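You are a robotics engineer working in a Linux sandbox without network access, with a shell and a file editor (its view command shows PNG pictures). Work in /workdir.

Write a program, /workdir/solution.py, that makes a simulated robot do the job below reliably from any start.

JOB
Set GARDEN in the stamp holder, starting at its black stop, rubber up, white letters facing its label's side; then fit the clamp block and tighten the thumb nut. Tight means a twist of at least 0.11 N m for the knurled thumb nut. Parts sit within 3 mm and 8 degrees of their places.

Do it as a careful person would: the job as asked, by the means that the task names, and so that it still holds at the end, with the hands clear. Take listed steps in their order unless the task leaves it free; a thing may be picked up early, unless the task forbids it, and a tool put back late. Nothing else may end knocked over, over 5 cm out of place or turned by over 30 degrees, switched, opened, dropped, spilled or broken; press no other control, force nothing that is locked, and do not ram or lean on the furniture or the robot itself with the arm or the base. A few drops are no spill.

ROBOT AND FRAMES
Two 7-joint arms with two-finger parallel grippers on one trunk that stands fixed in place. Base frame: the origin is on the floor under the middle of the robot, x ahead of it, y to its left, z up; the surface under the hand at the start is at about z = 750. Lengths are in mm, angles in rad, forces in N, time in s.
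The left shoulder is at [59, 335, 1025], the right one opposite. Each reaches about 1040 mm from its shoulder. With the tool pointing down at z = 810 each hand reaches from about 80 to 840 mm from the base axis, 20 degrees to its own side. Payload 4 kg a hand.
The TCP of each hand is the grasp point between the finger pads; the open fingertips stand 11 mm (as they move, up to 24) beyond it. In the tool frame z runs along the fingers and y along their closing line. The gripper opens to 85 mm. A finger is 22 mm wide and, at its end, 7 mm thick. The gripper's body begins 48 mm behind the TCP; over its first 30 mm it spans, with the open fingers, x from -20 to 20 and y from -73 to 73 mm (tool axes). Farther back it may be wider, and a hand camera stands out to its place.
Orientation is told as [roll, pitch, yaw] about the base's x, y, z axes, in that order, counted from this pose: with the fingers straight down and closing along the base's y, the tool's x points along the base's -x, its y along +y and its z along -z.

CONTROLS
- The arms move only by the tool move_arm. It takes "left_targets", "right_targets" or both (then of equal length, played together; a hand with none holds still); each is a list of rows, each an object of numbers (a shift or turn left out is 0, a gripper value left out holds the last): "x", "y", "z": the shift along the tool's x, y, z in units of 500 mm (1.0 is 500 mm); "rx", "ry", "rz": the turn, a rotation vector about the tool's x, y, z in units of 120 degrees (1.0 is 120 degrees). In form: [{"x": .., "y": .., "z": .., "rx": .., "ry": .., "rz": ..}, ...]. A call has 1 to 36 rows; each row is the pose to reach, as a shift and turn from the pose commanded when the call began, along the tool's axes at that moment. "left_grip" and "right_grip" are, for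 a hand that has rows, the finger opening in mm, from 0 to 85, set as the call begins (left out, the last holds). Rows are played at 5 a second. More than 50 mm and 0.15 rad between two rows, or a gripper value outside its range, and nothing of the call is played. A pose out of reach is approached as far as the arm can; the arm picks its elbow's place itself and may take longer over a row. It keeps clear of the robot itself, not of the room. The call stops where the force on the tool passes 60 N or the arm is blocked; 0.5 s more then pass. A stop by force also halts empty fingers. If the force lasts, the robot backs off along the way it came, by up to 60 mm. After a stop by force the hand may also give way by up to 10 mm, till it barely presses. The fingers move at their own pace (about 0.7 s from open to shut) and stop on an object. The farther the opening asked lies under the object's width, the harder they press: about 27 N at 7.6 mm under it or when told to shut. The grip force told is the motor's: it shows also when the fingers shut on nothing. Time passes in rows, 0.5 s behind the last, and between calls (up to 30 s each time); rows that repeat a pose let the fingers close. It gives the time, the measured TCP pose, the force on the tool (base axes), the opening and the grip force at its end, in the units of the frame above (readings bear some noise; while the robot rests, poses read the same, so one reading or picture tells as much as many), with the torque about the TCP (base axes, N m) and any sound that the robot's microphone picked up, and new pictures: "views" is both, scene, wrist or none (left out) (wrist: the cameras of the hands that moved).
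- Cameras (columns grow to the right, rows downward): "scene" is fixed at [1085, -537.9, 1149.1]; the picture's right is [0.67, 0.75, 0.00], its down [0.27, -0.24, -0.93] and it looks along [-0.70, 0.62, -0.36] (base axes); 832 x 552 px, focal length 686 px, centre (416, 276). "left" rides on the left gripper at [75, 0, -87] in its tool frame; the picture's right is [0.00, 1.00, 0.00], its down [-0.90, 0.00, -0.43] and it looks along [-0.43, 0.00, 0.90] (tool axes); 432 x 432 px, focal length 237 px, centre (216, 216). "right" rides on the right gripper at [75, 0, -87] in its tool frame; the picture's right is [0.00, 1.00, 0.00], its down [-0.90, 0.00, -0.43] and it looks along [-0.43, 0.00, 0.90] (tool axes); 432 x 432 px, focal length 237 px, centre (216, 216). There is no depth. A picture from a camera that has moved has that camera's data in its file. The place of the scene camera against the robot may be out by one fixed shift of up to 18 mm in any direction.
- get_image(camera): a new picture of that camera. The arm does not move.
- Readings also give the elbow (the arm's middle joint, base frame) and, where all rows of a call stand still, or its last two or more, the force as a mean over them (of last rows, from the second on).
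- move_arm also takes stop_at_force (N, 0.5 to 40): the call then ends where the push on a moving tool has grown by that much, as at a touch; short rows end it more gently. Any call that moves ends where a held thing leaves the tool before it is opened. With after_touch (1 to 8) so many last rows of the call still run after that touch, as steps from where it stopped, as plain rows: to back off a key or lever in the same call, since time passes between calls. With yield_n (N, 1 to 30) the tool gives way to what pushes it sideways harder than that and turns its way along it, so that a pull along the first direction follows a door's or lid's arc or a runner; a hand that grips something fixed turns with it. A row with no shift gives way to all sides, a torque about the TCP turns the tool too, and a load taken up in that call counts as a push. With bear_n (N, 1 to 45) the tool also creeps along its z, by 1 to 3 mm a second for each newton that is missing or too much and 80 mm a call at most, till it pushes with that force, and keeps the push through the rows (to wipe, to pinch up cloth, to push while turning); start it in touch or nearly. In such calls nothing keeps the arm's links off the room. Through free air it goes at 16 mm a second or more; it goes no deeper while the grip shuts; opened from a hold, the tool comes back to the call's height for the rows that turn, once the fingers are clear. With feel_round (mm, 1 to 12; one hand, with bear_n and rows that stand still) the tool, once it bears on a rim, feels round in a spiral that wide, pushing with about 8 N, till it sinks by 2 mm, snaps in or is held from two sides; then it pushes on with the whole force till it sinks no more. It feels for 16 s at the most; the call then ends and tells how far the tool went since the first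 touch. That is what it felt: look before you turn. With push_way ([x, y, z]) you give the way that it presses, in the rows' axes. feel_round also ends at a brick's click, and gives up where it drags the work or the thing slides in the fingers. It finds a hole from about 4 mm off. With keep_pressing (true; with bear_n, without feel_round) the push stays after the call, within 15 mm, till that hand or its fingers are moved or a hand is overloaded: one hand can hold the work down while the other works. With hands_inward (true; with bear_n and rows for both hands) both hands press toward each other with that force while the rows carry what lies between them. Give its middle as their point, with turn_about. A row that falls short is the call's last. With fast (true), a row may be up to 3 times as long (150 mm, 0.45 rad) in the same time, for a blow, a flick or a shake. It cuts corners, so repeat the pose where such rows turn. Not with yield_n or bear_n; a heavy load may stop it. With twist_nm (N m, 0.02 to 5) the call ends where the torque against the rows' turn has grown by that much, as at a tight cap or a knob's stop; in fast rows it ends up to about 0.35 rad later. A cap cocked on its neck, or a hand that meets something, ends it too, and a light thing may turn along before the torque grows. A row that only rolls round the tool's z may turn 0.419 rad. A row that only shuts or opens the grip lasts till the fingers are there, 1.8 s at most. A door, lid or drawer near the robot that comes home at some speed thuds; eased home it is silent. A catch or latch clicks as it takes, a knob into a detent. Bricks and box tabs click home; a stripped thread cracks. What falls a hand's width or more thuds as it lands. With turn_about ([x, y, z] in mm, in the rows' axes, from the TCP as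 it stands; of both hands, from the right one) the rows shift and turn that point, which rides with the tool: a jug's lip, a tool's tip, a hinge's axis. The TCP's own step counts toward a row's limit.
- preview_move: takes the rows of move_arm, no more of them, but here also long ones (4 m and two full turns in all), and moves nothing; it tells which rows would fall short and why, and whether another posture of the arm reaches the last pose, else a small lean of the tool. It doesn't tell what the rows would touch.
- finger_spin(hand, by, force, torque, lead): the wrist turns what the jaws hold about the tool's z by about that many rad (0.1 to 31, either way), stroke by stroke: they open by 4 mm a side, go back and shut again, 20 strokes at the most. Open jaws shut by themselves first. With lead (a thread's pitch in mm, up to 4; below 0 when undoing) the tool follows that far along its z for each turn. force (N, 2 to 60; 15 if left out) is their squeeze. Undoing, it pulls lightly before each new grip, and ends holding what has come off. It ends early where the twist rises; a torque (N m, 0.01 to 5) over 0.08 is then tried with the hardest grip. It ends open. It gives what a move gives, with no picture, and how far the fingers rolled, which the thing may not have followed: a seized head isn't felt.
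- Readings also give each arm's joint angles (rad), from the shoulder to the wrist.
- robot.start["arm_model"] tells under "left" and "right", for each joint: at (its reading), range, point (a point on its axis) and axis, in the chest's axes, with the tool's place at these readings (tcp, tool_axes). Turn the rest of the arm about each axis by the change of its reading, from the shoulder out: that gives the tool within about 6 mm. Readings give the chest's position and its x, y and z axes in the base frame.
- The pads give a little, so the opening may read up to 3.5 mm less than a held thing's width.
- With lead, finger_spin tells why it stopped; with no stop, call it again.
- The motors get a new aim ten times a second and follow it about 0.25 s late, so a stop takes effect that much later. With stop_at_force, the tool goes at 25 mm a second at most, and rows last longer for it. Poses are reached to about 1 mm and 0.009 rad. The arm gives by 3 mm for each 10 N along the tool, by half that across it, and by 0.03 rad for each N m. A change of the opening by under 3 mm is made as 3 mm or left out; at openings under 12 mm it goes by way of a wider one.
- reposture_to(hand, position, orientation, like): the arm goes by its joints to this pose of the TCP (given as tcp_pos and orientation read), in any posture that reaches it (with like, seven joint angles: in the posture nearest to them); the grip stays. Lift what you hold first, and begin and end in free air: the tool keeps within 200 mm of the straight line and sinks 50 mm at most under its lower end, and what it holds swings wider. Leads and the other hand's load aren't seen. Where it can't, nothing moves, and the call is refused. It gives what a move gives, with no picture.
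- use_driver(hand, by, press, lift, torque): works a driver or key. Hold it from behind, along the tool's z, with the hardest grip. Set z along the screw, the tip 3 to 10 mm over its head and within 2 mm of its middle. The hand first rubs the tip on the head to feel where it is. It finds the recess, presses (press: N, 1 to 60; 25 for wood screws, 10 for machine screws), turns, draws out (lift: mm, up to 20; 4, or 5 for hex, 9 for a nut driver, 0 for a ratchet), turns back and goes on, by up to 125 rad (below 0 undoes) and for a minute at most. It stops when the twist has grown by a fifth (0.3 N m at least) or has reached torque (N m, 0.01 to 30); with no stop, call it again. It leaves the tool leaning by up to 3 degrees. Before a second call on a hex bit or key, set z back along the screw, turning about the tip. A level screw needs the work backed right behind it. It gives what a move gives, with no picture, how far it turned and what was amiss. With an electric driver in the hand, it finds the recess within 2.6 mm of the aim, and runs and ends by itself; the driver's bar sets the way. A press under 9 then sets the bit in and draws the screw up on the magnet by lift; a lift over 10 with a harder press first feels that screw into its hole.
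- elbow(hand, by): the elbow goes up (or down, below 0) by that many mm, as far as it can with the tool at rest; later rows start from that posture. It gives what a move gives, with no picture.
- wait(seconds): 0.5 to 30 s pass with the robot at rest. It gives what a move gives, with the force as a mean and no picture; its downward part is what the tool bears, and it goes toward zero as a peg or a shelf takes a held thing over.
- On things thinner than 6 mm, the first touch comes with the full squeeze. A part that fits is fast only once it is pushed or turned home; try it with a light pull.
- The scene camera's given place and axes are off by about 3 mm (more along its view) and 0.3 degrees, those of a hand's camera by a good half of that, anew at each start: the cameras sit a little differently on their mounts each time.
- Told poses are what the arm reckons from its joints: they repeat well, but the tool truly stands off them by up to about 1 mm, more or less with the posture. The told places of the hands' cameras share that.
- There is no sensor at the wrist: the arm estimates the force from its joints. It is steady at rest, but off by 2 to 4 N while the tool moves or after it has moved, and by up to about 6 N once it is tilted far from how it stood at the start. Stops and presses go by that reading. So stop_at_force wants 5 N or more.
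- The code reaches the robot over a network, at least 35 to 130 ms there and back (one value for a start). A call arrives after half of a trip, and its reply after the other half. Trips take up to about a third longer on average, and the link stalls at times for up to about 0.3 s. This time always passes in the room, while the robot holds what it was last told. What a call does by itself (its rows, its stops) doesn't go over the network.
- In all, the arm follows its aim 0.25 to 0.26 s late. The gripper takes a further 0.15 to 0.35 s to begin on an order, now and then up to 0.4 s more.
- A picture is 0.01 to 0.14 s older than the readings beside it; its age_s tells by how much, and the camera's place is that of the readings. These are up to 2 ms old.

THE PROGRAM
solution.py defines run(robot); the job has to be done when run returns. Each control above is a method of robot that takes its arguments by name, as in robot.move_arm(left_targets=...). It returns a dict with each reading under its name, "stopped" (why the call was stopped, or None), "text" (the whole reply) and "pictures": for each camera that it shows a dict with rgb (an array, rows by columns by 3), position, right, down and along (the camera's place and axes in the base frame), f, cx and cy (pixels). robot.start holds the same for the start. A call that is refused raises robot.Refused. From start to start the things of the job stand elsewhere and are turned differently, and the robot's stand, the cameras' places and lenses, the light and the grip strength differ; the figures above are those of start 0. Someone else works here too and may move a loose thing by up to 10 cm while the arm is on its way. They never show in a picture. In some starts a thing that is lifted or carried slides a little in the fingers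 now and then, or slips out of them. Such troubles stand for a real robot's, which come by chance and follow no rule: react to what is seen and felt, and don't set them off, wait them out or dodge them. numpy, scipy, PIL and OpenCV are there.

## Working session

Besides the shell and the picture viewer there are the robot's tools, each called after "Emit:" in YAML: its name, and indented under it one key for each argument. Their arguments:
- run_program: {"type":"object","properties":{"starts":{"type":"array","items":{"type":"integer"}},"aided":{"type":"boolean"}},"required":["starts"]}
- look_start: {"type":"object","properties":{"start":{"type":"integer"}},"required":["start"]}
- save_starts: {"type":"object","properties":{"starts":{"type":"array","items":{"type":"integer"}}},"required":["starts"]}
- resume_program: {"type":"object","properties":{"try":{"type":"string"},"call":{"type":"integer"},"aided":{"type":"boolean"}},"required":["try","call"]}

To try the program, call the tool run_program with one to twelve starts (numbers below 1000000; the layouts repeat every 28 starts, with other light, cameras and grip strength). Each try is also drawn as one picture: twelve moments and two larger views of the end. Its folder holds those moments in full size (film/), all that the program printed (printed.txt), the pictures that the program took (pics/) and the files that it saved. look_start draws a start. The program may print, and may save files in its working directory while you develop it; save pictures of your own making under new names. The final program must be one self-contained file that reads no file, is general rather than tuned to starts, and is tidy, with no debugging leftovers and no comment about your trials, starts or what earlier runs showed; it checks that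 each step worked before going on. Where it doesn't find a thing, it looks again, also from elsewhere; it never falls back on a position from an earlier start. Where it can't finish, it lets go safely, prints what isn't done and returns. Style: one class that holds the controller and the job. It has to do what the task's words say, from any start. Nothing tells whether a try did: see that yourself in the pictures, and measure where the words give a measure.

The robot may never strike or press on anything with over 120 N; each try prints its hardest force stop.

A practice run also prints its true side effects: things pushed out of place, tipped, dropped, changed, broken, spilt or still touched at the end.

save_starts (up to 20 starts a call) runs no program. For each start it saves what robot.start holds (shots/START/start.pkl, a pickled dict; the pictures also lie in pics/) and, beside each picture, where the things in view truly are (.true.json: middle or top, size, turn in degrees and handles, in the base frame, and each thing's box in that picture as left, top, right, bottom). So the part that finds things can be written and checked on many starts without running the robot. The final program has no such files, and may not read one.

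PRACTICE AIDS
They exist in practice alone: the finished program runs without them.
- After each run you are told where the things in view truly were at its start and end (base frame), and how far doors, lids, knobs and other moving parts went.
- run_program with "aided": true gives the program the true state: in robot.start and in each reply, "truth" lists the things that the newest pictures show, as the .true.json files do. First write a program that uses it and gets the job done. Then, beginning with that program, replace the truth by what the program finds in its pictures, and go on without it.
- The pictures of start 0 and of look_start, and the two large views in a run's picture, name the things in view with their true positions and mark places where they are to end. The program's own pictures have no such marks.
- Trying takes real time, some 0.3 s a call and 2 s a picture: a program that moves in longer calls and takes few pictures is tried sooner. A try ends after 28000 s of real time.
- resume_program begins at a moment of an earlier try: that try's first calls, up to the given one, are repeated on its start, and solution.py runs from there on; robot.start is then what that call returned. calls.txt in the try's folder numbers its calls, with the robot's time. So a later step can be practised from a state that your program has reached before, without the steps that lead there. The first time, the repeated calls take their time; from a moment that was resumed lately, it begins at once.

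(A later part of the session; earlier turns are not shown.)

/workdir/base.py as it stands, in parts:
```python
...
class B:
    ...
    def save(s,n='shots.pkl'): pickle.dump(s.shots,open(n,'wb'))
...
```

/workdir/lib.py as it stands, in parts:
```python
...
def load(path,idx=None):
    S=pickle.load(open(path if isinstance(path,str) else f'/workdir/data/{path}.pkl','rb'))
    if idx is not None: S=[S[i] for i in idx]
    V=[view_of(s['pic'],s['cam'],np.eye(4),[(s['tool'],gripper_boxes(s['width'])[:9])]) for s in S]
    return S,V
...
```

```bash
cd /workdir; cat src/f_job.py
```

```text
# ---------------------------------------------------------------------------------------- the job

COUNTS = {"holder": 1, "block": len(LETTERS), "clamp": 1, "nut": 1}
# The least presence by which a part counts as being there: in general, astray, and if it is held or set.
PRESENT, PRESENT_ASTRAY, STILL_PRESENT = 0.34, 0.42, 0.26
# Over its place, the height at which a part meets the holder and the one that it is lowered to,
# and by how much it may stop short of that without having caught on an edge.
ENTRY = {"block": (RAIL_Z - FLOOR_Z, 0.3, 4.8), "clamp": (STUD_Z - FLOOR_Z, 0.0, 4.8), "nut": (9.0, 2.0, 5.6)}
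# A block goes in this far from its place and is slid a little farther; the last one closes up the row.
SLIDE, OVERRUN, LAST_OVERRUN = 6.0, 1.4, 3.2
# The clamp keeps this much farther from the row till it is below the last block's top edge.
BERTH = 2.5
# The thread's pitch, the twist that the nut has to withstand and that of the last pull, in N m.
PITCH, TIGHT, LAST_PULL = 1.0, 0.15, 0.25
MOST_STEPS, MOST_TROUBLES = 120, 14


class Trouble(Exception):
    """A step did not go as planned."""


class StampSetter:
    """Drives the robot, keeps track of the parts and does the job."""

    def __init__(self, robot):
        self.robot, self.reading = robot, robot.start
        chest = pose_of(robot.start["chest position"], np.transpose(robot.start["chest axes"]))
        self.arms = {hand: arm_geometry(robot.start["arm_model"][hand], chest) for hand in HANDS}
        self.mounts = {hand: np.eye(4) for hand in HANDS}
        self.board, self.held = find_board([self.view(camera) for camera in robot.start["pictures"]]), None
        self.parts, self.doubted, self.parked = [], [], set()
        self.surveys, self.lost, self.checked, self.tight = 0, True, False, False

    # The arms.

    def tool(self, hand):
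        axes = Rotation.from_euler("xyz", self.reading[hand + "_orientation"]).as_matrix()
        return pose_of(self.reading[hand + "_tcp_pos"], axes @ DOWN)

    def width(self, hand):
        return self.reading[hand + "_width"]

    def holds(self, part):
        return self.held is not None and self.held.part is part

    def outline(self, hand):
        """The corners of a gripper and of what it holds, in the tool frame."""
        if not self.held or self.held.hand != hand:
            return OUTLINE
        return np.r_[OUTLINE, apply(self.held.pose, corners([solid(self.held.part.kind)])[0])]

    def above(self, hand, tools, way=Z, height=None):
        """Tool poses, moved along a way till the hand and its load are over a height, or else over all parts.

        While the parts' places are in doubt, a block may stand on top of the others.
        """
        tops = [top_of(part) + 10 for part in self.parts if not self.holds(part)]
        clear = max([SAFE_Z + self.lost * SIZES["block"][2], *tops])
        return raised(tools, self.outline(hand), way, height or clear)

    def play(self, hand, poses, grip=None, **options):
        """Moves a tool through poses; returns whether it got to the last one without a stop."""
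        if grip is not None:
            options[hand + "_grip"] = float(grip)
        for some in np.array_split(poses, len(poses) // 21 + 1):
            back = inverse(self.tool(hand))
            rows = [untwist(back @ pose) / np.repeat([500, np.radians(120)], 3) for pose in some]
            options[hand + "_targets"] = [dict(zip(("x", "y", "z", "rx", "ry", "rz"), row.tolist())) for row in rows]
            self.reading = self.robot.move_arm(**options)
            error = untwist(inverse(some[-1]) @ self.tool(hand))
            if self.reading["stopped"] or np.linalg.norm(error[:3]) > 5 or np.linalg.norm(error[3:]) > 0.04:
                return False
        return True

    def grip(self, hand, opening):
        self.play(hand, self.tool(hand)[None], opening)

    def feel(self, hand, *goals, force=7):
        """Moves slowly through the goals till a touch, and eases off; returns how far the last is off."""
        starts = (self.tool(hand), *goals)
        self.play(hand, np.concatenate([between(a, b, step=5) for a, b in zip(starts, goals)]), stop_at_force=force)
        self.check_hold()
        lack = (self.tool(hand) - goals[-1])[:3, 3]
        if np.linalg.norm(lack) > 1.8 and not self.reading["stopped"]:
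            self.play(hand, shifted(self.tool(hand), lack)[None])
        return np.linalg.norm(lack)

    def rise(self, hand, way=Z, height=None):
        tool = self.tool(hand)
        goal = self.above(hand, tool, way, height)
        if goal[2, 3] > tool[2, 3] + 2:
            self.play(hand, between(tool, goal, step=14))
            self.check_hold()

    def travel(self, hand, goal, grip=None, height=None):
        """Brings a tool over a pose, or to it if that is high enough, by a way above all parts."""
        arm = self.arms[hand]
        self.parked.discard(hand)
        self.rise(hand, Z, height)
        for _ in range(3):
            roll = posture(arm, goal).roll - arm.roll_sign * self.reading[hand + "_joint angles"][6]
            there = self.play(hand, self.above(hand, between(self.tool(hand), goal, roll), Z, height), grip)
            self.check_hold()
            if there:
                return
        arm.shunned.append(goal)
        raise Trouble(f"the {hand} hand does not get where it should")

    def park(self, hand):
        if hand not in self.parked:
            side = 1 if hand == "left" else -1
            self.travel(hand, pose_of((360, side * 540, 1000), turn(Z, side * 2.4) @ DOWN))
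            self.parked.add(hand)

    def make_way(self, hand):
        self.park(HANDS[hand == "left"])

    def let_go(self, hand):
        """Opens the fingers if they grip, and draws them back along their own line."""
        if self.reading[hand + "_grip_force"] > 3:
            self.grip(hand, min(self.width(hand) + GAP, OPEN))
        self.rise(hand, -self.tool(hand)[:3, 2])

    # Looking.

    def view(self, camera):
        """The view that a camera gave with the last reading."""
        grippers = [(self.tool(hand), gripper_boxes(self.width(hand))[:9 if hand == camera else None])
                    for hand in HANDS]
        return view_of(self.reading["pictures"][camera], camera, self.mounts.get(camera, np.eye(4)), grippers)

    def picture(self, hand):
        self.play(hand, self.tool(hand)[None], views="wrist")
        return self.view(hand)

    def look(self, point, towards, distance=200):
        """A view of a point from above, with the camera facing a given way as nearly as it can."""
        choices = [(cost + 0.4 * (hand in self.parked), hand, tool)
                   for hand, tools, costs in viewpoints(point, np.arctan2(towards[1], towards[0]), distance)
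                   for tool, cost in zip(tools, costs + reach_costs(self.arms[hand], tools))]
        _, hand, tool = min(choices, key=lambda choice: choice[0])
        self.make_way(hand)
        self.travel(hand, tool, OPEN)
        return self.picture(hand)

    def survey(self):
        """Finds all parts; each further round of pictures is taken from other places."""
        views = []
        for _ in range(3):
            board, across = self.board.pose, (80, 130, 40)[self.surveys % 3]
            places = grid(np.linspace(-290, 290, 5) if across == 80 else np.linspace(-350, 350, 6), (-across, across))
            points = apply(board, np.insert(places, 2, 16, 1))
            for k in np.argsort(-points[:, 1]):
                inward = -np.sign(places[k, 1]) * board[:3, 1]
                views.append(self.look(points[k], turn(Z, 0.7 * (self.surveys % 3) * (-1) ** k) @ inward))
            self.surveys += 1
            self.locate(views)
            if sum(self.belief(part, ()) > 0.28 for part in self.parts) == sum(COUNTS.values()):
                return
        if any(self.named(name) is None for name in ["holder", *ORDER]):
            raise Trouble("not all parts are to be seen")

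    def locate(self, views):
        """Brings the list of parts up to date: those known compete with what a search turns up."""
        if not self.parts:
            self.board = find_board(views, self.board.pose)
            adjust([self.board], [prior_of(self.board, RESTING)], views, (), (8, 6, 4, 3, 2, 1.5), self.mounts)
        board, known, holder = self.board.pose, self.parts, self.named("holder")
        places = apply(board, np.insert(grid(np.arange(-420, 420, 3.5), np.arange(-240, 240, 3.5)), 2, 0, 1))[:, :2]
        found, ledges = [], []
        for kind, count in COUNTS.items():
            former = [part for part in known if part.kind == kind]
            for part in former:
                self.refit(part, *views)
            model = self.assembly()[0] if kind == "holder" else MODELS[kind]
            for part in sorted(search(kind, model, board, views, places, ledges, found, count + 4) + former,
                               key=lambda part: -self.belief(part, former)):
                full = sum(other.kind == kind for other in found) == count
                if not full and self.belief(part, former) > 0.2 and not any(overlap(part, other) for other in found):
                    found.append(part)
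            if kind == "holder" and holder:
                self.shift(holder, (found or former)[0].pose)
                found = [holder]
            if kind == "holder" and found:
                ledges = [(found[0], found[0].pose[2, 3] + z) for z in (FLOOR_Z, RAIL_Z)]
                ledges += [(part, top_of(part)) for part in self.assembly()[1]]
            if kind == "block" and not known:
                things = [self.board, *found]
                adjust(things, [prior_of(thing, RESTING) for thing in things], views, (), (4, 3, 2, 1.5), self.mounts)
        self.parts = found
        self.read(found, views)

    def belief(self, part, former):
        """How far to believe in a part, given where parts have been seen or missed before."""
        doubts = sum(kind == part.kind and np.linalg.norm(place - part.pose[:3, 3]) < reach
                     for kind, place, reach in self.doubted)
        return credit(part, self.board.pose) + 0.05 * among(part, former) + 0.12 * part.trusted - 0.08 * doubts

    def read(self, parts, views):
        """Reads the letters on those of the parts that are blocks, and names all blocks anew."""
        for part in parts:
            if part.kind == "block":
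                part.votes = 0.6 * part.votes + sum(read_block(part, view, self.parts) for view in views)
        blocks = [part for part in self.parts if part.kind == "block"]
        if blocks:
            name_blocks(blocks)

    def refit(self, part, *views):
        """Fits a part anew near where it should be; returns whether it is there."""
        model, members = self.assembly() if part.kind == "holder" else (part.model, [])
        fitted, play, axes = part_of(part.kind, part.pose, model), RESTING, np.eye(3)
        if self.is_placed(part):
            play, axes = ON_STUD if part.kind == "nut" else IN_CHANNEL, self.named("holder").pose[:3, :3]
        fit(fitted, views, [other for other in self.parts if not among(other, [part, *members])], play, axes)
        if part.kind == "nut":
            fitted.pose[:3, :3] = turn(swing(part.pose[:3, 2], fitted.pose[:3, 2]), 1) @ part.pose[:3, :3]
        part.match, part.presence, part.shown = fitted.match, fitted.presence, fitted.shown
        least = STILL_PRESENT if part.trusted else PRESENT_ASTRAY if astray(part, self.board.pose) else PRESENT
        there = part.presence >= least
        if there:
            self.shift(part, fitted.pose)
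        return there

    def confirm(self, part, *views):
        if not self.refit(part, *views):
            self.doubted.append((part.kind, part.pose[:3, 3], 50 if astray(part, self.board.pose) else 10))
            raise Trouble(f"the {part.name} is not where it was")

    def inspect(self, block):
        """Takes a closer look at a block from two opposite sides."""
        heading = turn(Z, 0.8 * block.looks) @ block.pose[:3, 1 if block.pose[2, 2] ** 2 > 0.5 else 2]
        block.looks += 1
        views = [self.look(block.pose[:3, 3] - 45 * unit(way), way, 160) for way in (heading, -heading)]
        self.confirm(block, *views)
        self.read([block], views)

    def proofread(self):
        """Looks at the holder from its label's side, to check each part in it and each letter."""
        holder, parts = self.named("holder"), self.seated()
        views = [self.look(apply(holder.pose, np.array([x, -50, STUD_Z])), holder.pose[:3, 1], 160) for x in (-50, 30)]
        for part in (holder, *parts):
            self.confirm(part, *views)
        self.read(parts, views)
        for part in parts:
            part.trusted = self.is_placed(part)
        self.checked = True

    # What is where.

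    def named(self, name):
        return next((part for part in self.parts if part.name == name), None)

    def contents(self):
        """The parts that lie in or on the holder."""
        holder = self.named("holder")
        return [part for part in self.parts if holder and part is not holder
                and not self.holds(part) and within(holder, part.pose[:3, 3], 0)]

    def is_placed(self, part):
        """Whether a part is at its place in the holder; the nut may be anywhere along the stud."""
        if not among(part, self.contents()) or part.name not in ORDER:
            return False
        error = inverse(self.named("holder").pose @ place_of(part.name)) @ part.pose
        if part.kind == "nut":
            return np.hypot(*error[:2, 3]) < 5 and -4 < error[2, 3] < 11 and (error[2, 2] > 0 or not part.sided)
        square = np.abs(error[:3, :3] - SYMMETRIES[part.kind][:, :3, :3]).max((1, 2)).min() < 0.14
        return square and (np.abs(error[:3, 3]) < (3, 2.2, 2.5)).all()

    def seated(self):
        """The parts that are at their places, from the stop up to the first that is not."""
        return list(itertools.takewhile(self.is_placed, map(self.named, ORDER)))

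    def assembly(self):
        """The model of the holder with the blocks and the clamp that are set, and those parts."""
        members = [part for part in self.seated() if part.kind != "nut"]
        return joined([MODELS["holder"], *(part.model for part in members)],
                      [0 * Z, *(place_of(part.name)[:3, 3] for part in members)]), members

    def shift(self, part, pose):
        """Notes a part's new pose; what lies in the holder goes with it."""
        motion = pose @ inverse(part.pose)
        for moved in (part, *(self.contents() if part.kind == "holder" else ())):
            moved.pose = motion @ moved.pose

    def relief(self, *left_out, clutter=CLUTTER[0]):
        return relief_of(self.board.pose, [part for part in self.parts if not among(part, left_out)], clutter)

    def plan(self, part, goals, costs):
        """The next move of a part towards one of the goals, keeping as clear of the clutter as it can."""
        for clutter in CLUTTER:
            move = plan_move(self.arms, self.relief(part, clutter=clutter), part, goals, costs)
            if move:
                return move
        raise Trouble(f"there is no way to take hold of the {part.name}")

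    # Handling the parts.

    def check_hold(self):
        """Makes sure that the fingers still have what they took."""
        if self.held and not -4 < self.width(self.held.hand) - self.held.width < 2.5:
            raise Trouble(f"the {self.held.part.name} is not in the fingers")

    def carry_along(self):
        self.shift(self.held.part, self.tool(self.held.hand) @ self.held.pose)

    def take(self, part, move):
        """Looks at a part from just above, then closes the fingers on it."""
        hand, grasp = move.hand, inverse(part.pose) @ move.start @ move.grasp
        back = -(part.pose @ grasp)[:3, 2]
        self.make_way(hand)
        self.travel(hand, self.above(hand, part.pose @ grasp, back), move.width + GAP)
        view = self.picture(hand)
        if among(part, self.contents()):
            self.confirm(self.named("holder"), view)
        self.confirm(part, view)
        tool = part.pose @ grasp
        if self.feel(hand, self.above(hand, tool, back), tool, force=8) > 2.5:
            self.arms[hand].shunned.append(tool)
            raise Trouble(f"the fingers met something on the way to the {part.name}")
        slack = (inverse(self.tool(hand)) @ tool)[:3, 3] * (1, 0, 1)
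        self.grip(hand, 0)
        if not -4 < self.width(hand) - move.width < 2.5:
            raise Trouble(f"the fingers did not get the {part.name}")
        self.held = SimpleNamespace(hand=hand, part=part, width=move.width, origin=move.start,
                                    pose=shifted(inverse(move.grasp), slack))
        part.pose, part.trusted = part.pose @ grasp @ inverse(move.grasp), False

    def release(self):
        self.carry_along()
        hand, self.held = self.held.hand, None
        self.let_go(hand)

    def set_down(self, goal, height=None):
        """Carries the held part to a pose on the board and lets it go there."""
        held, part = self.held, self.held.part
        tool = goal @ inverse(held.pose)
        self.travel(held.hand, tool, height=height)
        if self.feel(held.hand, self.above(held.hand, tool, Z, height), shifted(tool, 0.2 * Z)) > 7:
            self.arms[held.hand].shunned.append(tool)
            raise Trouble(f"something is in the way of the {part.name}")
        self.release()
        self.shift(part, pose_of((*part.pose[:2, 3], goal[2, 3]), level(part.kind, part.pose)))
        part.looks = 0

    def set_aside(self):
        """Sets the held part down on the nearest free spot."""
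        held = self.held
        if held.part.kind == "holder":
            return self.set_down(held.origin)
        relief, grasp = self.relief(held.part), inverse(held.pose)
        rests = resting_poses(held.part.kind, relief)
        only = SimpleNamespace(poses=grasp[None], widths=np.array([held.width]))
        costs = grasp_costs(self.arms, relief, only, rests)[:, HANDS.index(held.hand), 0]
        way = inverse(self.tool(held.hand)) @ rests @ grasp
        costs += np.linalg.norm(way[:, :3, 3], axis=1) / 150 + (3 - np.trace(way[:, :3, :3], axis1=1, axis2=2)) / 8
        self.set_down(rests[costs.argmin()] if np.isfinite(costs).any() else held.origin)

    def sight_in(self):
        """Measures the holder and the held part in one picture."""
        held, view = self.held, self.picture(self.held.hand)
        tool, part = self.tool(held.hand), held.part
        self.check_hold()
        self.carry_along()
        self.confirm(self.named("holder"), view)
        view.free[:] = 1
        fit(part, [view], self.parts, IN_FINGERS, tool[:3, :3])
        seen = inverse(tool) @ part.pose
        slip = np.linalg.norm((seen - held.pose)[:3, 3]), angle_between(seen[:3, 2], held.pose[:3, 2])
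        held.pose = pose_of(seen[:3, 3], held.pose[:3, :3])
        if part.presence < STILL_PRESENT or slip[0] > 2.5 or slip[1] > 0.1:
            raise Trouble(f"the {part.name} has shifted in the fingers")

    def lower(self, hand, height, short):
        """Lowers a tool to a height, feeling round wherever the held part catches; returns what it lacks."""
        gap, searched = np.inf, False
        for _ in range(10):
            tool = self.tool(hand)
            before, gap = gap, self.feel(hand, shifted(tool, (height - tool[2, 3]) * Z))
            caught = gap > before - 1.5
            if gap < short or (caught and searched):
                break
            if caught:
                self.play(hand, np.array([self.tool(hand)] * 2), bear_n=6, feel_round=2.5)
            searched = caught
        return gap

    def insert(self, spin):
        """Puts the held part into its place: a block is slid towards the stop, the nut is started."""
        held, holder = self.held, self.named("holder")
        hand, part = held.hand, held.part
        meeting, rest, short = ENTRY[part.kind]

        def part_at(z, x=SLIDE * (part.kind == "block")):
            return holder.pose @ place_of(part.name) @ pose_of((x, 0, z)) @ spin

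        def tool_at(z):
            return part_at(z) @ inverse(held.pose)

        over = self.above(hand, tool_at(rest))
        aside = over @ pose_of(-(solid(part.kind)[1, 0] + 22) * X)
        self.travel(hand, aside if np.isfinite(strain(self.arms[hand], aside)) else over)
        self.sight_in()
        berth = BERTH * (part.kind == "clamp") * holder.pose[:3, 0]
        self.travel(hand, shifted(tool_at(rest), berth))
        if self.feel(hand, shifted(tool_at(meeting + 4), berth)) > 3:
            raise Trouble(f"the {part.name} meets something over the holder")
        self.sight_in()
        self.feel(hand, tool_at(meeting + 3.5))
        gap = self.lower(hand, tool_at(rest)[2, 3], short)
        drawn = (self.tool(hand) - tool_at(rest))[:3, 3] * (1, 1, 0)
        if part.kind != "block" and np.linalg.norm(drawn) > 2.5:
            self.shift(holder, shifted(holder.pose, drawn))
        if gap > short + 4 * (part.kind == "nut"):
            raise Trouble(f"the {part.name} does not go in")
        if part.kind == "block":
            tool, along = self.tool(hand), holder.pose[:3, 0]
            way = (tool - tool_at(rest))[:3, 3] @ along + SLIDE + (LAST_OVERRUN if part.name == WORD[-1] else OVERRUN)
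            self.feel(hand, shifted(tool, -way * along))
        elif part.kind == "nut" and gap < 2.6:
            # The thread takes the nut from one face only; from the other it slides down the stud.
            self.set_aside()
            part.pose, part.sided = part.pose @ TURNS[4], True
            return
        elif part.kind == "nut":
            self.play(hand, shifted(self.tool(hand), -Z)[None])
            self.spin(hand, 7, 0.05)
        self.release()
        part.pose, self.checked = part_at(5 * (part.kind == "nut"), 0), False
        view = self.picture(hand)
        self.confirm(holder, view)
        self.confirm(part, view)
        self.read([part], [view])
        part.trusted = self.is_placed(part)

    def spin(self, hand, angle, torque):
        """Turns the nut on; returns whether it withstood the torque."""
        self.reading = self.robot.finger_spin(hand=hand, by=angle, force=15, torque=torque, lead=PITCH)
        return "rose to the torque" in (self.reading["stopped"] or "")

    # The steps of the job.

    def fetch(self, part):
        """Makes the next move that brings a part towards its place."""
        place = self.named("holder").pose @ place_of(part.name)
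        goals = place @ upright_turns(part.kind)
        move = self.plan(part, goals, seating_costs(self.arms, part.kind, goals))
        self.take(part, move)
        if move.last:
            self.insert(inverse(place) @ move.end)
        else:
            self.set_down(move.end)

    def clear_away(self, part):
        """Moves a part from where it is in the way to a free spot on the board."""
        rests = resting_poses(part.kind, self.relief())
        costs = np.linalg.norm(rests[:, :3, 3] - part.pose[:3, 3], axis=1) / 300 + 1 - rests[:, 2, 2]
        holding = grasp_costs(self.arms, self.relief(part), GRASPS[part.kind], rests)
        move = self.plan(part, rests, holding + costs[:, None, None])
        self.take(part, move)
        self.set_down(move.end)

    def bring_holder(self):
        """Moves the holder to where both hands can work on it, if it is not there; returns whether it did."""
        holder = self.named("holder")
        relief = self.relief(holder, *self.contents())
        lasting = self.relief(holder, *map(self.named, ORDER))
        here = holder.pose[None]
        if np.isfinite(work_costs(self.arms, lasting, here, 22) + tightening_costs(self.arms, lasting, here, 22).min()):
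            return False
        goals, costs = work_poses(self.arms, relief, lasting, holder)
        move = plan_move(self.arms, relief, holder, goals,
                         grasp_costs(self.arms, relief, GRASPS["holder"], goals) + costs[:, None, None])
        if move is None:
            return False
        self.take(holder, move)
        low = max(BOARD_Z, holder.pose[2, 3] - STUD_Z) + 9
        way = self.above(move.hand, between(self.tool(move.hand), move.end @ move.grasp, step=8), Z, low)
        points = np.r_[(*gripper_skin(move.width), apply(self.held.pose, skin([solid("holder")], 12)))]
        self.set_down(move.end, low if headroom(relief.wide, way, points).min() > 2 else None)
        self.confirm(holder, self.picture(move.hand))
        return True

    def tighten(self):
        """One hand keeps the holder still while the other runs the nut down and tightens it."""
        holder, nut = self.named("holder"), self.named("nut")
        costs = tightening_costs(self.arms, self.relief(holder, *self.contents()), holder.pose[None], 16)[0]
        k, grasp = np.unravel_index(costs.argmin(), costs.shape)
        helper, turner = HANDS[k], HANDS[1 - k]
        self.take(holder, SimpleNamespace(hand=helper, start=holder.pose, grasp=STEADYING.poses[grasp],
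                                          width=STEADYING.widths[grasp]))
        self.held = None
        tools = holder.pose @ TURNING @ upright_turns("nut")
        seat = inverse(holder.pose) @ tools[np.abs(posture(self.arms[turner], tools).roll).argmin()]
        self.travel(turner, holder.pose @ seat, SIZES["nut"][0] + GAP)
        view = self.picture(turner)
        self.confirm(holder, view)
        self.confirm(nut, view)
        tool = shifted(holder.pose @ seat, 1.5 * Z)
        if self.feel(turner, self.above(turner, tool), tool) > 2.5:
            raise Trouble("the fingers do not get round the nut")
        stops = 0
        for _ in range(10):
            stops = stops + 1 if self.spin(turner, 1 if stops else 10, TIGHT) else 0
            if stops == 3 or (stops == 2 and self.spin(turner, 0.8, LAST_PULL)):
                break
            now = self.tool(turner)
            self.feel(turner, pose_of(tool[:3, 3], turn(swing(now[:3, 2], -Z), 1) @ now[:3, :3]))
        # A nut that meets no stop is not on the thread, and has to be turned over.
        self.tight, self.checked, nut.sided = stops > 0, False, True
        nut.pose = holder.pose @ place_of("nut") @ TURNS[0 if self.tight else 4]
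        self.let_go(turner)
        self.park(turner)
        self.let_go(helper)

    def step(self):
        """Does the next thing that the job needs."""
        seated = self.seated()
        if not self.checked and (self.tight or len(seated) >= len(WORD)):
            return self.proofread()
        if self.bring_holder():
            return
        if self.is_placed(self.named("nut")):
            return self.tighten()
        part = self.named(ORDER[len(seated)])
        holder = self.named("holder")
        strays = [other for other in self.parts if not among(other, [holder, *seated, part])
                  and (within(holder, other.pose[:3, 3], 0) or (other.name in ORDER and in_lane(holder, other)))]
        if strays:
            back = inverse(holder.pose)
            return self.clear_away(max(strays, key=lambda stray: (back @ stray.pose)[[0, 2], 3] @ (1, 4)))
        if part.kind == "block" and part.looks < 2 and min(part.sure_letter, part.sure_turn) < 1.5:
            return self.inspect(part)
        self.fetch(part)

    def free_hands(self):
        """Sets down what is held and lifts both hands clear of the work."""
        for _ in range(3):
            if self.held and self.width(self.held.hand) > 5:
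                self.held.width = self.width(self.held.hand)
                with contextlib.suppress(Trouble, self.robot.Refused):
                    self.set_aside()
        self.held, self.lost, self.checked = None, True, False
        for hand in HANDS:
            self.let_go(hand)

    def report(self):
        left = [f"the {name} is not in its place" for name in ORDER if not self.is_placed(self.named(name))]
        left += ["the nut is not tight"] * (not self.tight) + ["the work is not checked"] * (not self.checked)
        print("Not done: " + "; ".join(left) + "." if left else f"{WORD} is set and clamped, and the nut is tight.")

    def work(self):
        troubles = 0
        for _ in range(MOST_STEPS):
            try:
                if self.lost:
                    self.survey()
                    self.lost = False
                self.step()
            except Exception as trouble:
                print(f"Looking again: {trouble}.")
                self.free_hands()
                troubles += 1
            if (self.tight and self.checked) or troubles >= MOST_TROUBLES:
                break
        for hand in HANDS:
            with contextlib.suppress(Trouble):
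                self.park(hand)
        self.report()


def run(robot):
    StampSetter(robot).work()
```

View /workdir/runs/033_start12001/film.png

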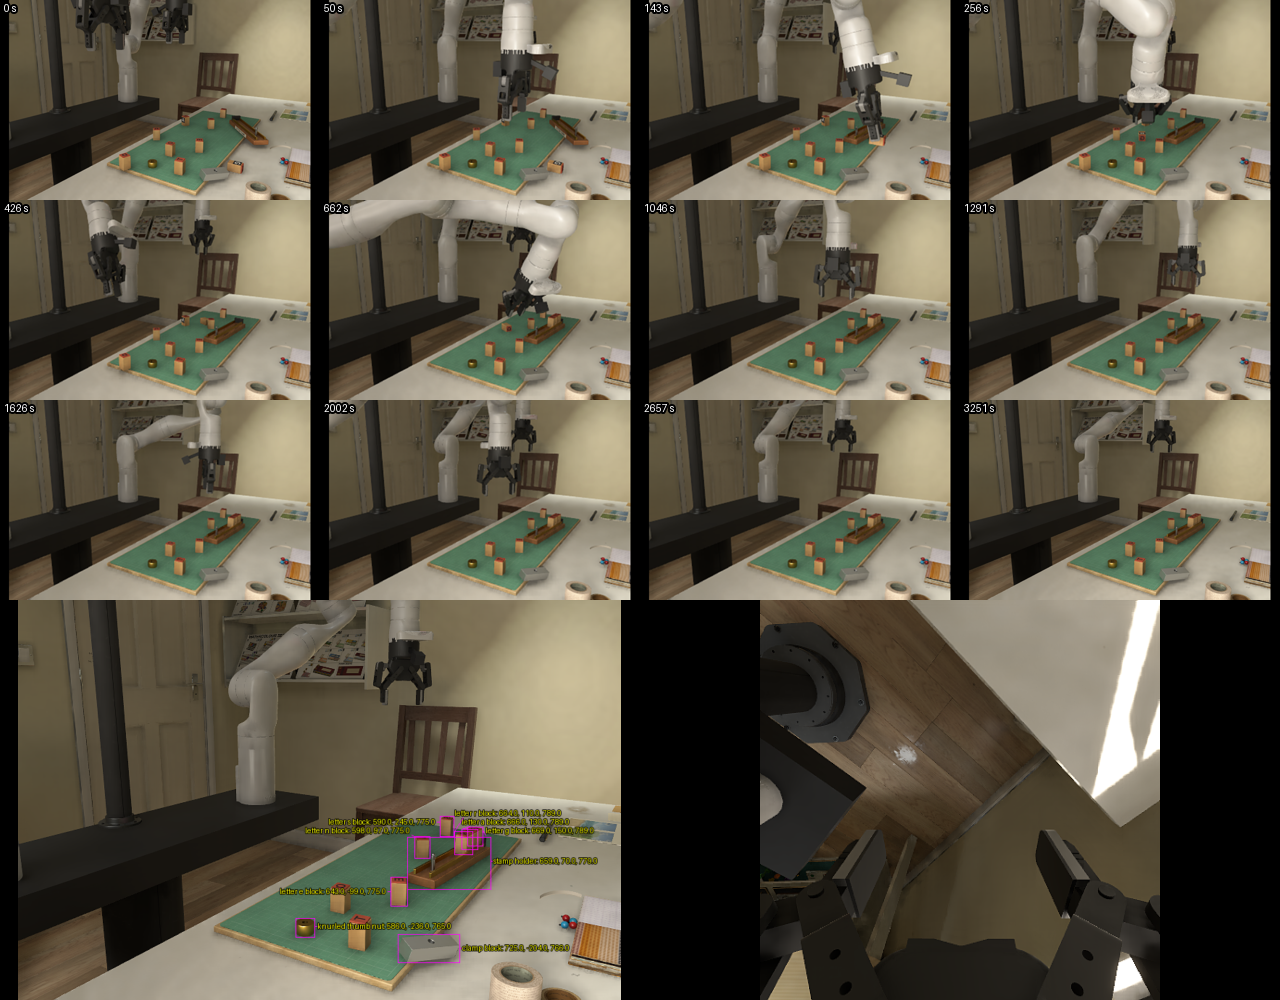

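```bash
cd /workdir/runs/033_start12001; wc -l calls.txt; head -c 600 calls.txt; ls pics | wc -l; ls pics | grep png | head -80; ls film
```

```text
1071 calls.txt
1 6.1 s move_arm
2 9.2 s move_arm
3 12.1 s move_arm
4 12.8 s move_arm
5 17.3 s move_arm
6 18.1 s move_arm
7 22.5 s move_arm
8 23.3 s move_arm
9 26.2 s move_arm
10 28.7 s move_arm
11 29.5 s move_arm
12 32.4 s move_arm
13 34.9 s move_arm
14 35.7 s move_arm
15 38.8 s move_arm
16 41.6 s move_arm
17 42.3 s move_arm
18 46.5 s move_arm
19 50.2 s move_arm
20 51.0 s move_arm
21 55.5 s move_arm
22 56.2 s move_arm
23 60.7 s move_arm
24 61.5 s move_arm
25 65.6 s move_arm
26 66.3 s move_arm
27 95.9 s move_arm
28 100.2 s move_arm
29 100.9 s move_arm
30 104.2 s move_arm
31 105.9 s move_arm
32 106.7 s move_ar834
000_left.png
000_right.png
000_scene.png
006_left.png
009_left.png
012_left.png
016_left.png
020_left.png
024_left.png
028_right.png
031_right.png
034_right.png
036_right.png
041_left.png
051_left.png
055_right.png
058_right.png
061_right.png
075_left.png
077_left.png
079_left.png
082_left.png
085_right.png
089_left.png
093_right.png
096_right.png
098_right.png
1001_right.png
1003_right.png
1005_right.png
1007_right.png
100_right.png
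1010_left.png
1012_left.png
1014_left.png
1016_left.png
1018_left.png
1020_left.png
1023_right.png
1025_right.png
1027_right.png
1029_right.png
1031_right.png
1033_right.png
1036_left.png
1038_left.png
103_right.png
1040_left.png
1042_left.png
1045_left.png
1048_left.png
1052_right.png
1055_right.png
1057_right.png
1059_right.png
105_right.png
1063_left.png
1065_left.png
1067_left.png
1069_left.png
1072_right.png
1075_left.png
1078_right.png
1080_right.png
1082_right.png
1084_right.png
1086_right.png
1088_right.png
108_right.png
1091_left.png
1093_left.png
1095_left.png
1098_left.png
1100_left.png
1102_left.png
1105_right.png
1107_right.png
1109_right.png
1111_right.png
1113_right.png
00_0s.png
01_50s.png
02_143s.png
03_256s.png
04_426s.png
05_662s.png
06_1046s.png
07_1291s.png
08_1626s.png
09_2002s.png
10_2657s.png
11_3251s.png
```

```bash
cd /workdir/runs/033_start12001; ls pics/*.json | sed 's/.*\///' | sort -n | head -130 | tr '\n' ' '; echo; cat pics/006_left.json | head -c 900; awk '$2>520 && $2<800' calls.txt | tr '\n' ';'
```

```text
000_left.json 000_right.json 000_scene.json 006_left.json 009_left.json 012_left.json 016_left.json 020_left.json 024_left.json 028_right.json 031_right.json 034_right.json 036_right.json 041_left.json 051_left.json 055_right.json 058_right.json 061_right.json 075_left.json 077_left.json 079_left.json 082_left.json 085_right.json 089_left.json 093_right.json 096_right.json 098_right.json 100_right.json 103_right.json 105_right.json 108_right.json 120_left.json 130_left.json 132_left.json 135_left.json 137_left.json 139_left.json 141_left.json 145_right.json 147_right.json 149_right.json 151_right.json 153_right.json 155_right.json 159_left.json 163_left.json 167_left.json 170_left.json 172_left.json 185_right.json 199_left.json 206_left.json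 209_left.json 215_left.json 217_left.json 222_left.json 226_left.json 233_left.json 235_left.json 240_left.json 243_left.json 250_left.json 253_right.json 265_left.json 273_left.json 275_left.json 278_left.json 280_left.json 283_left.json 286_left.json 290_right.json 293_right.json 295_right.json 297_right.json 300_right.json 311_left.json 313_left.json 315_left.json 318_left.json 321_right.json 324_left.json 327_right.json 329_right.json 332_right.json 334_right.json 336_right.json 338_right.json 342_left.json 344_left.json 346_left.json 348_left.json 350_left.json 352_left.json 355_right.json 357_right.json 359_right.json 361_right.json 363_right.json 365_right.json 369_left.json 371_left.json 373_left.json 375_left.json 378_left.json 381_left.json 384_right.json 388_right.json 390_right.json 392_right.json 397_left.json 399_left.json 401_left.json 403_left.json 406_right.json 409_left.json 412_right.json 414_right.json 417_right.json 419_right.json 421_right.json 423_right.json 426_left.json 428_left.json 430_left.json 432_left.json 435_left.json 437_left.json 440_right.json 442_right.json 444_right.json 
{"position": [705.9, 301.1, 966.9], "right": [0.0281, -0.9996, 0.0031], "down": [-0.9007, -0.0239, 0.4339], "along": [-0.4336, -0.015, -0.901], "f": 237.1, "cx": 216.0, "cy": 216.0, "age_s": 0.105}203 520.7 s move_arm;204 521.8 s move_arm;205 523.8 s move_arm;206 524.6 s move_arm;207 525.5 s move_arm;208 526.7 s move_arm;209 527.6 s move_arm;210 529.0 s move_arm;211 530.2 s move_arm;212 531.0 s move_arm;213 541.1 s move_arm;214 544.7 s move_arm;215 546.2 s move_arm;216 548.9 s move_arm;217 550.2 s move_arm;218 551.8 s move_arm;219 554.1 s move_arm;220 557.3 s move_arm;221 558.0 s move_arm;222 559.2 s move_arm;223 560.6 s move_arm;224 564.5 s move_arm;225 568.9 s move_arm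;226 569.6 s move_arm;227 572.3 s move_arm;228 573.5 s move_arm;229 575.1 s move_arm;230 576.9 s move_arm;231 578.0 s move_arm;232 579.0 s move_arm;233 581.5 s move_arm;234 582.2 s move_arm;235 586.3 s move_arm;236 587.1 s move_arm;237 591.5 s move_arm;238 592.3 s move_arm;239 596.8 s move_arm;240 597.6 s move_arm;241 600.5 s move_arm;242 603.0 s move_arm;243 603.8 s move_arm;244 606.9 s move_arm;245 609.5 s move_arm;246 610.3 s move_arm;247 614.8 s move_arm;248 619.3 s move_arm;249 620.8 s move_arm;250 623.7 s move_arm;251 626.3 s move_arm;252 627.0 s move_arm;253 631.1 s move_arm;254 631.9 s move_arm;255 635.9 s move_arm;256 636.7 s move_arm;257 662.0 s move_arm;258 662.7 s move_arm;259 666.4 s move_arm;260 667.6 s move_arm;261 669.1 s move_arm;262 672.0 s move_arm;263 674.5 s move_arm;264 675.7 s move_arm;265 677.0 s move_arm;266 681.1 s move_arm;267 684.1 s move_arm;268 686.8 s move_arm;269 687.6 s move_arm;270 690.9 s move_arm;271 691.7 s move_arm;272 694.5 s move_arm;273 695.3 s move_arm;274 698.3 s move_arm;275 699.1 s move_arm;276 703.5 s move_arm;277 707.8 s move_arm;278 708.6 s move_arm;279 713.0 s move_arm;280 717.0 s move_arm;281 717.8 s move_arm;282 721.9 s move_arm;283 726.2 s move_arm;284 727.7 s move_arm;285 731.0 s move_arm;286 731.7 s move_arm;287 735.1 s move_arm;288 735.9 s move_arm;289 739.4 s move_arm;290 740.2 s move_arm;291 743.5 s move_arm;292 744.2 s move_arm;293 747.6 s move_arm;294 748.4 s move_arm;295 776.2 s move_arm;296 781.2 s move_arm;297 781.9 s move_arm;298 783.1 s move_arm;299 783.9 s move_arm;300 785.6 s move_arm;301 786.3 s move_arm;302 787.6 s move_arm;303 788.4 s move_arm;304 790.2 s move_arm;305 790.9 s move_arm;306 792.2 s move_arm;307 793.0 s move_arm;308 797.2 s move_arm;
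```

```bash
cd /workdir/runs/033_start12001; cat > /tmp/mont.py <<'E'
import sys, json, numpy as np
from PIL import Image, ImageDraw
names=sys.argv[2:]
W=5; S=300
im=Image.new('RGB',(W*S,((len(names)+W-1)//W)*S))
for k,n in enumerate(names):
    p=Image.open(f'pics/{n}.png').resize((S,S)); d=ImageDraw.Draw(p)
    j=json.load(open(f'pics/{n}.json'))
    d.text((3,3),n+' '+str([round(x) for x in j['position']]),fill=(255,255,0))
    im.paste(p,((k%W)*S,(k//W)*S))
im.save(sys.argv[1])
E
python3 /tmp/mont.py /tmp/m1.png 250_left 253_right 265_left 273_left 275_left 278_left 280_left 283_left 286_left 290_right 293_right 295_right 297_right 300_right 311_left 313_left 315_left 318_left 321_right 324_left
```

```text
(no output)
```

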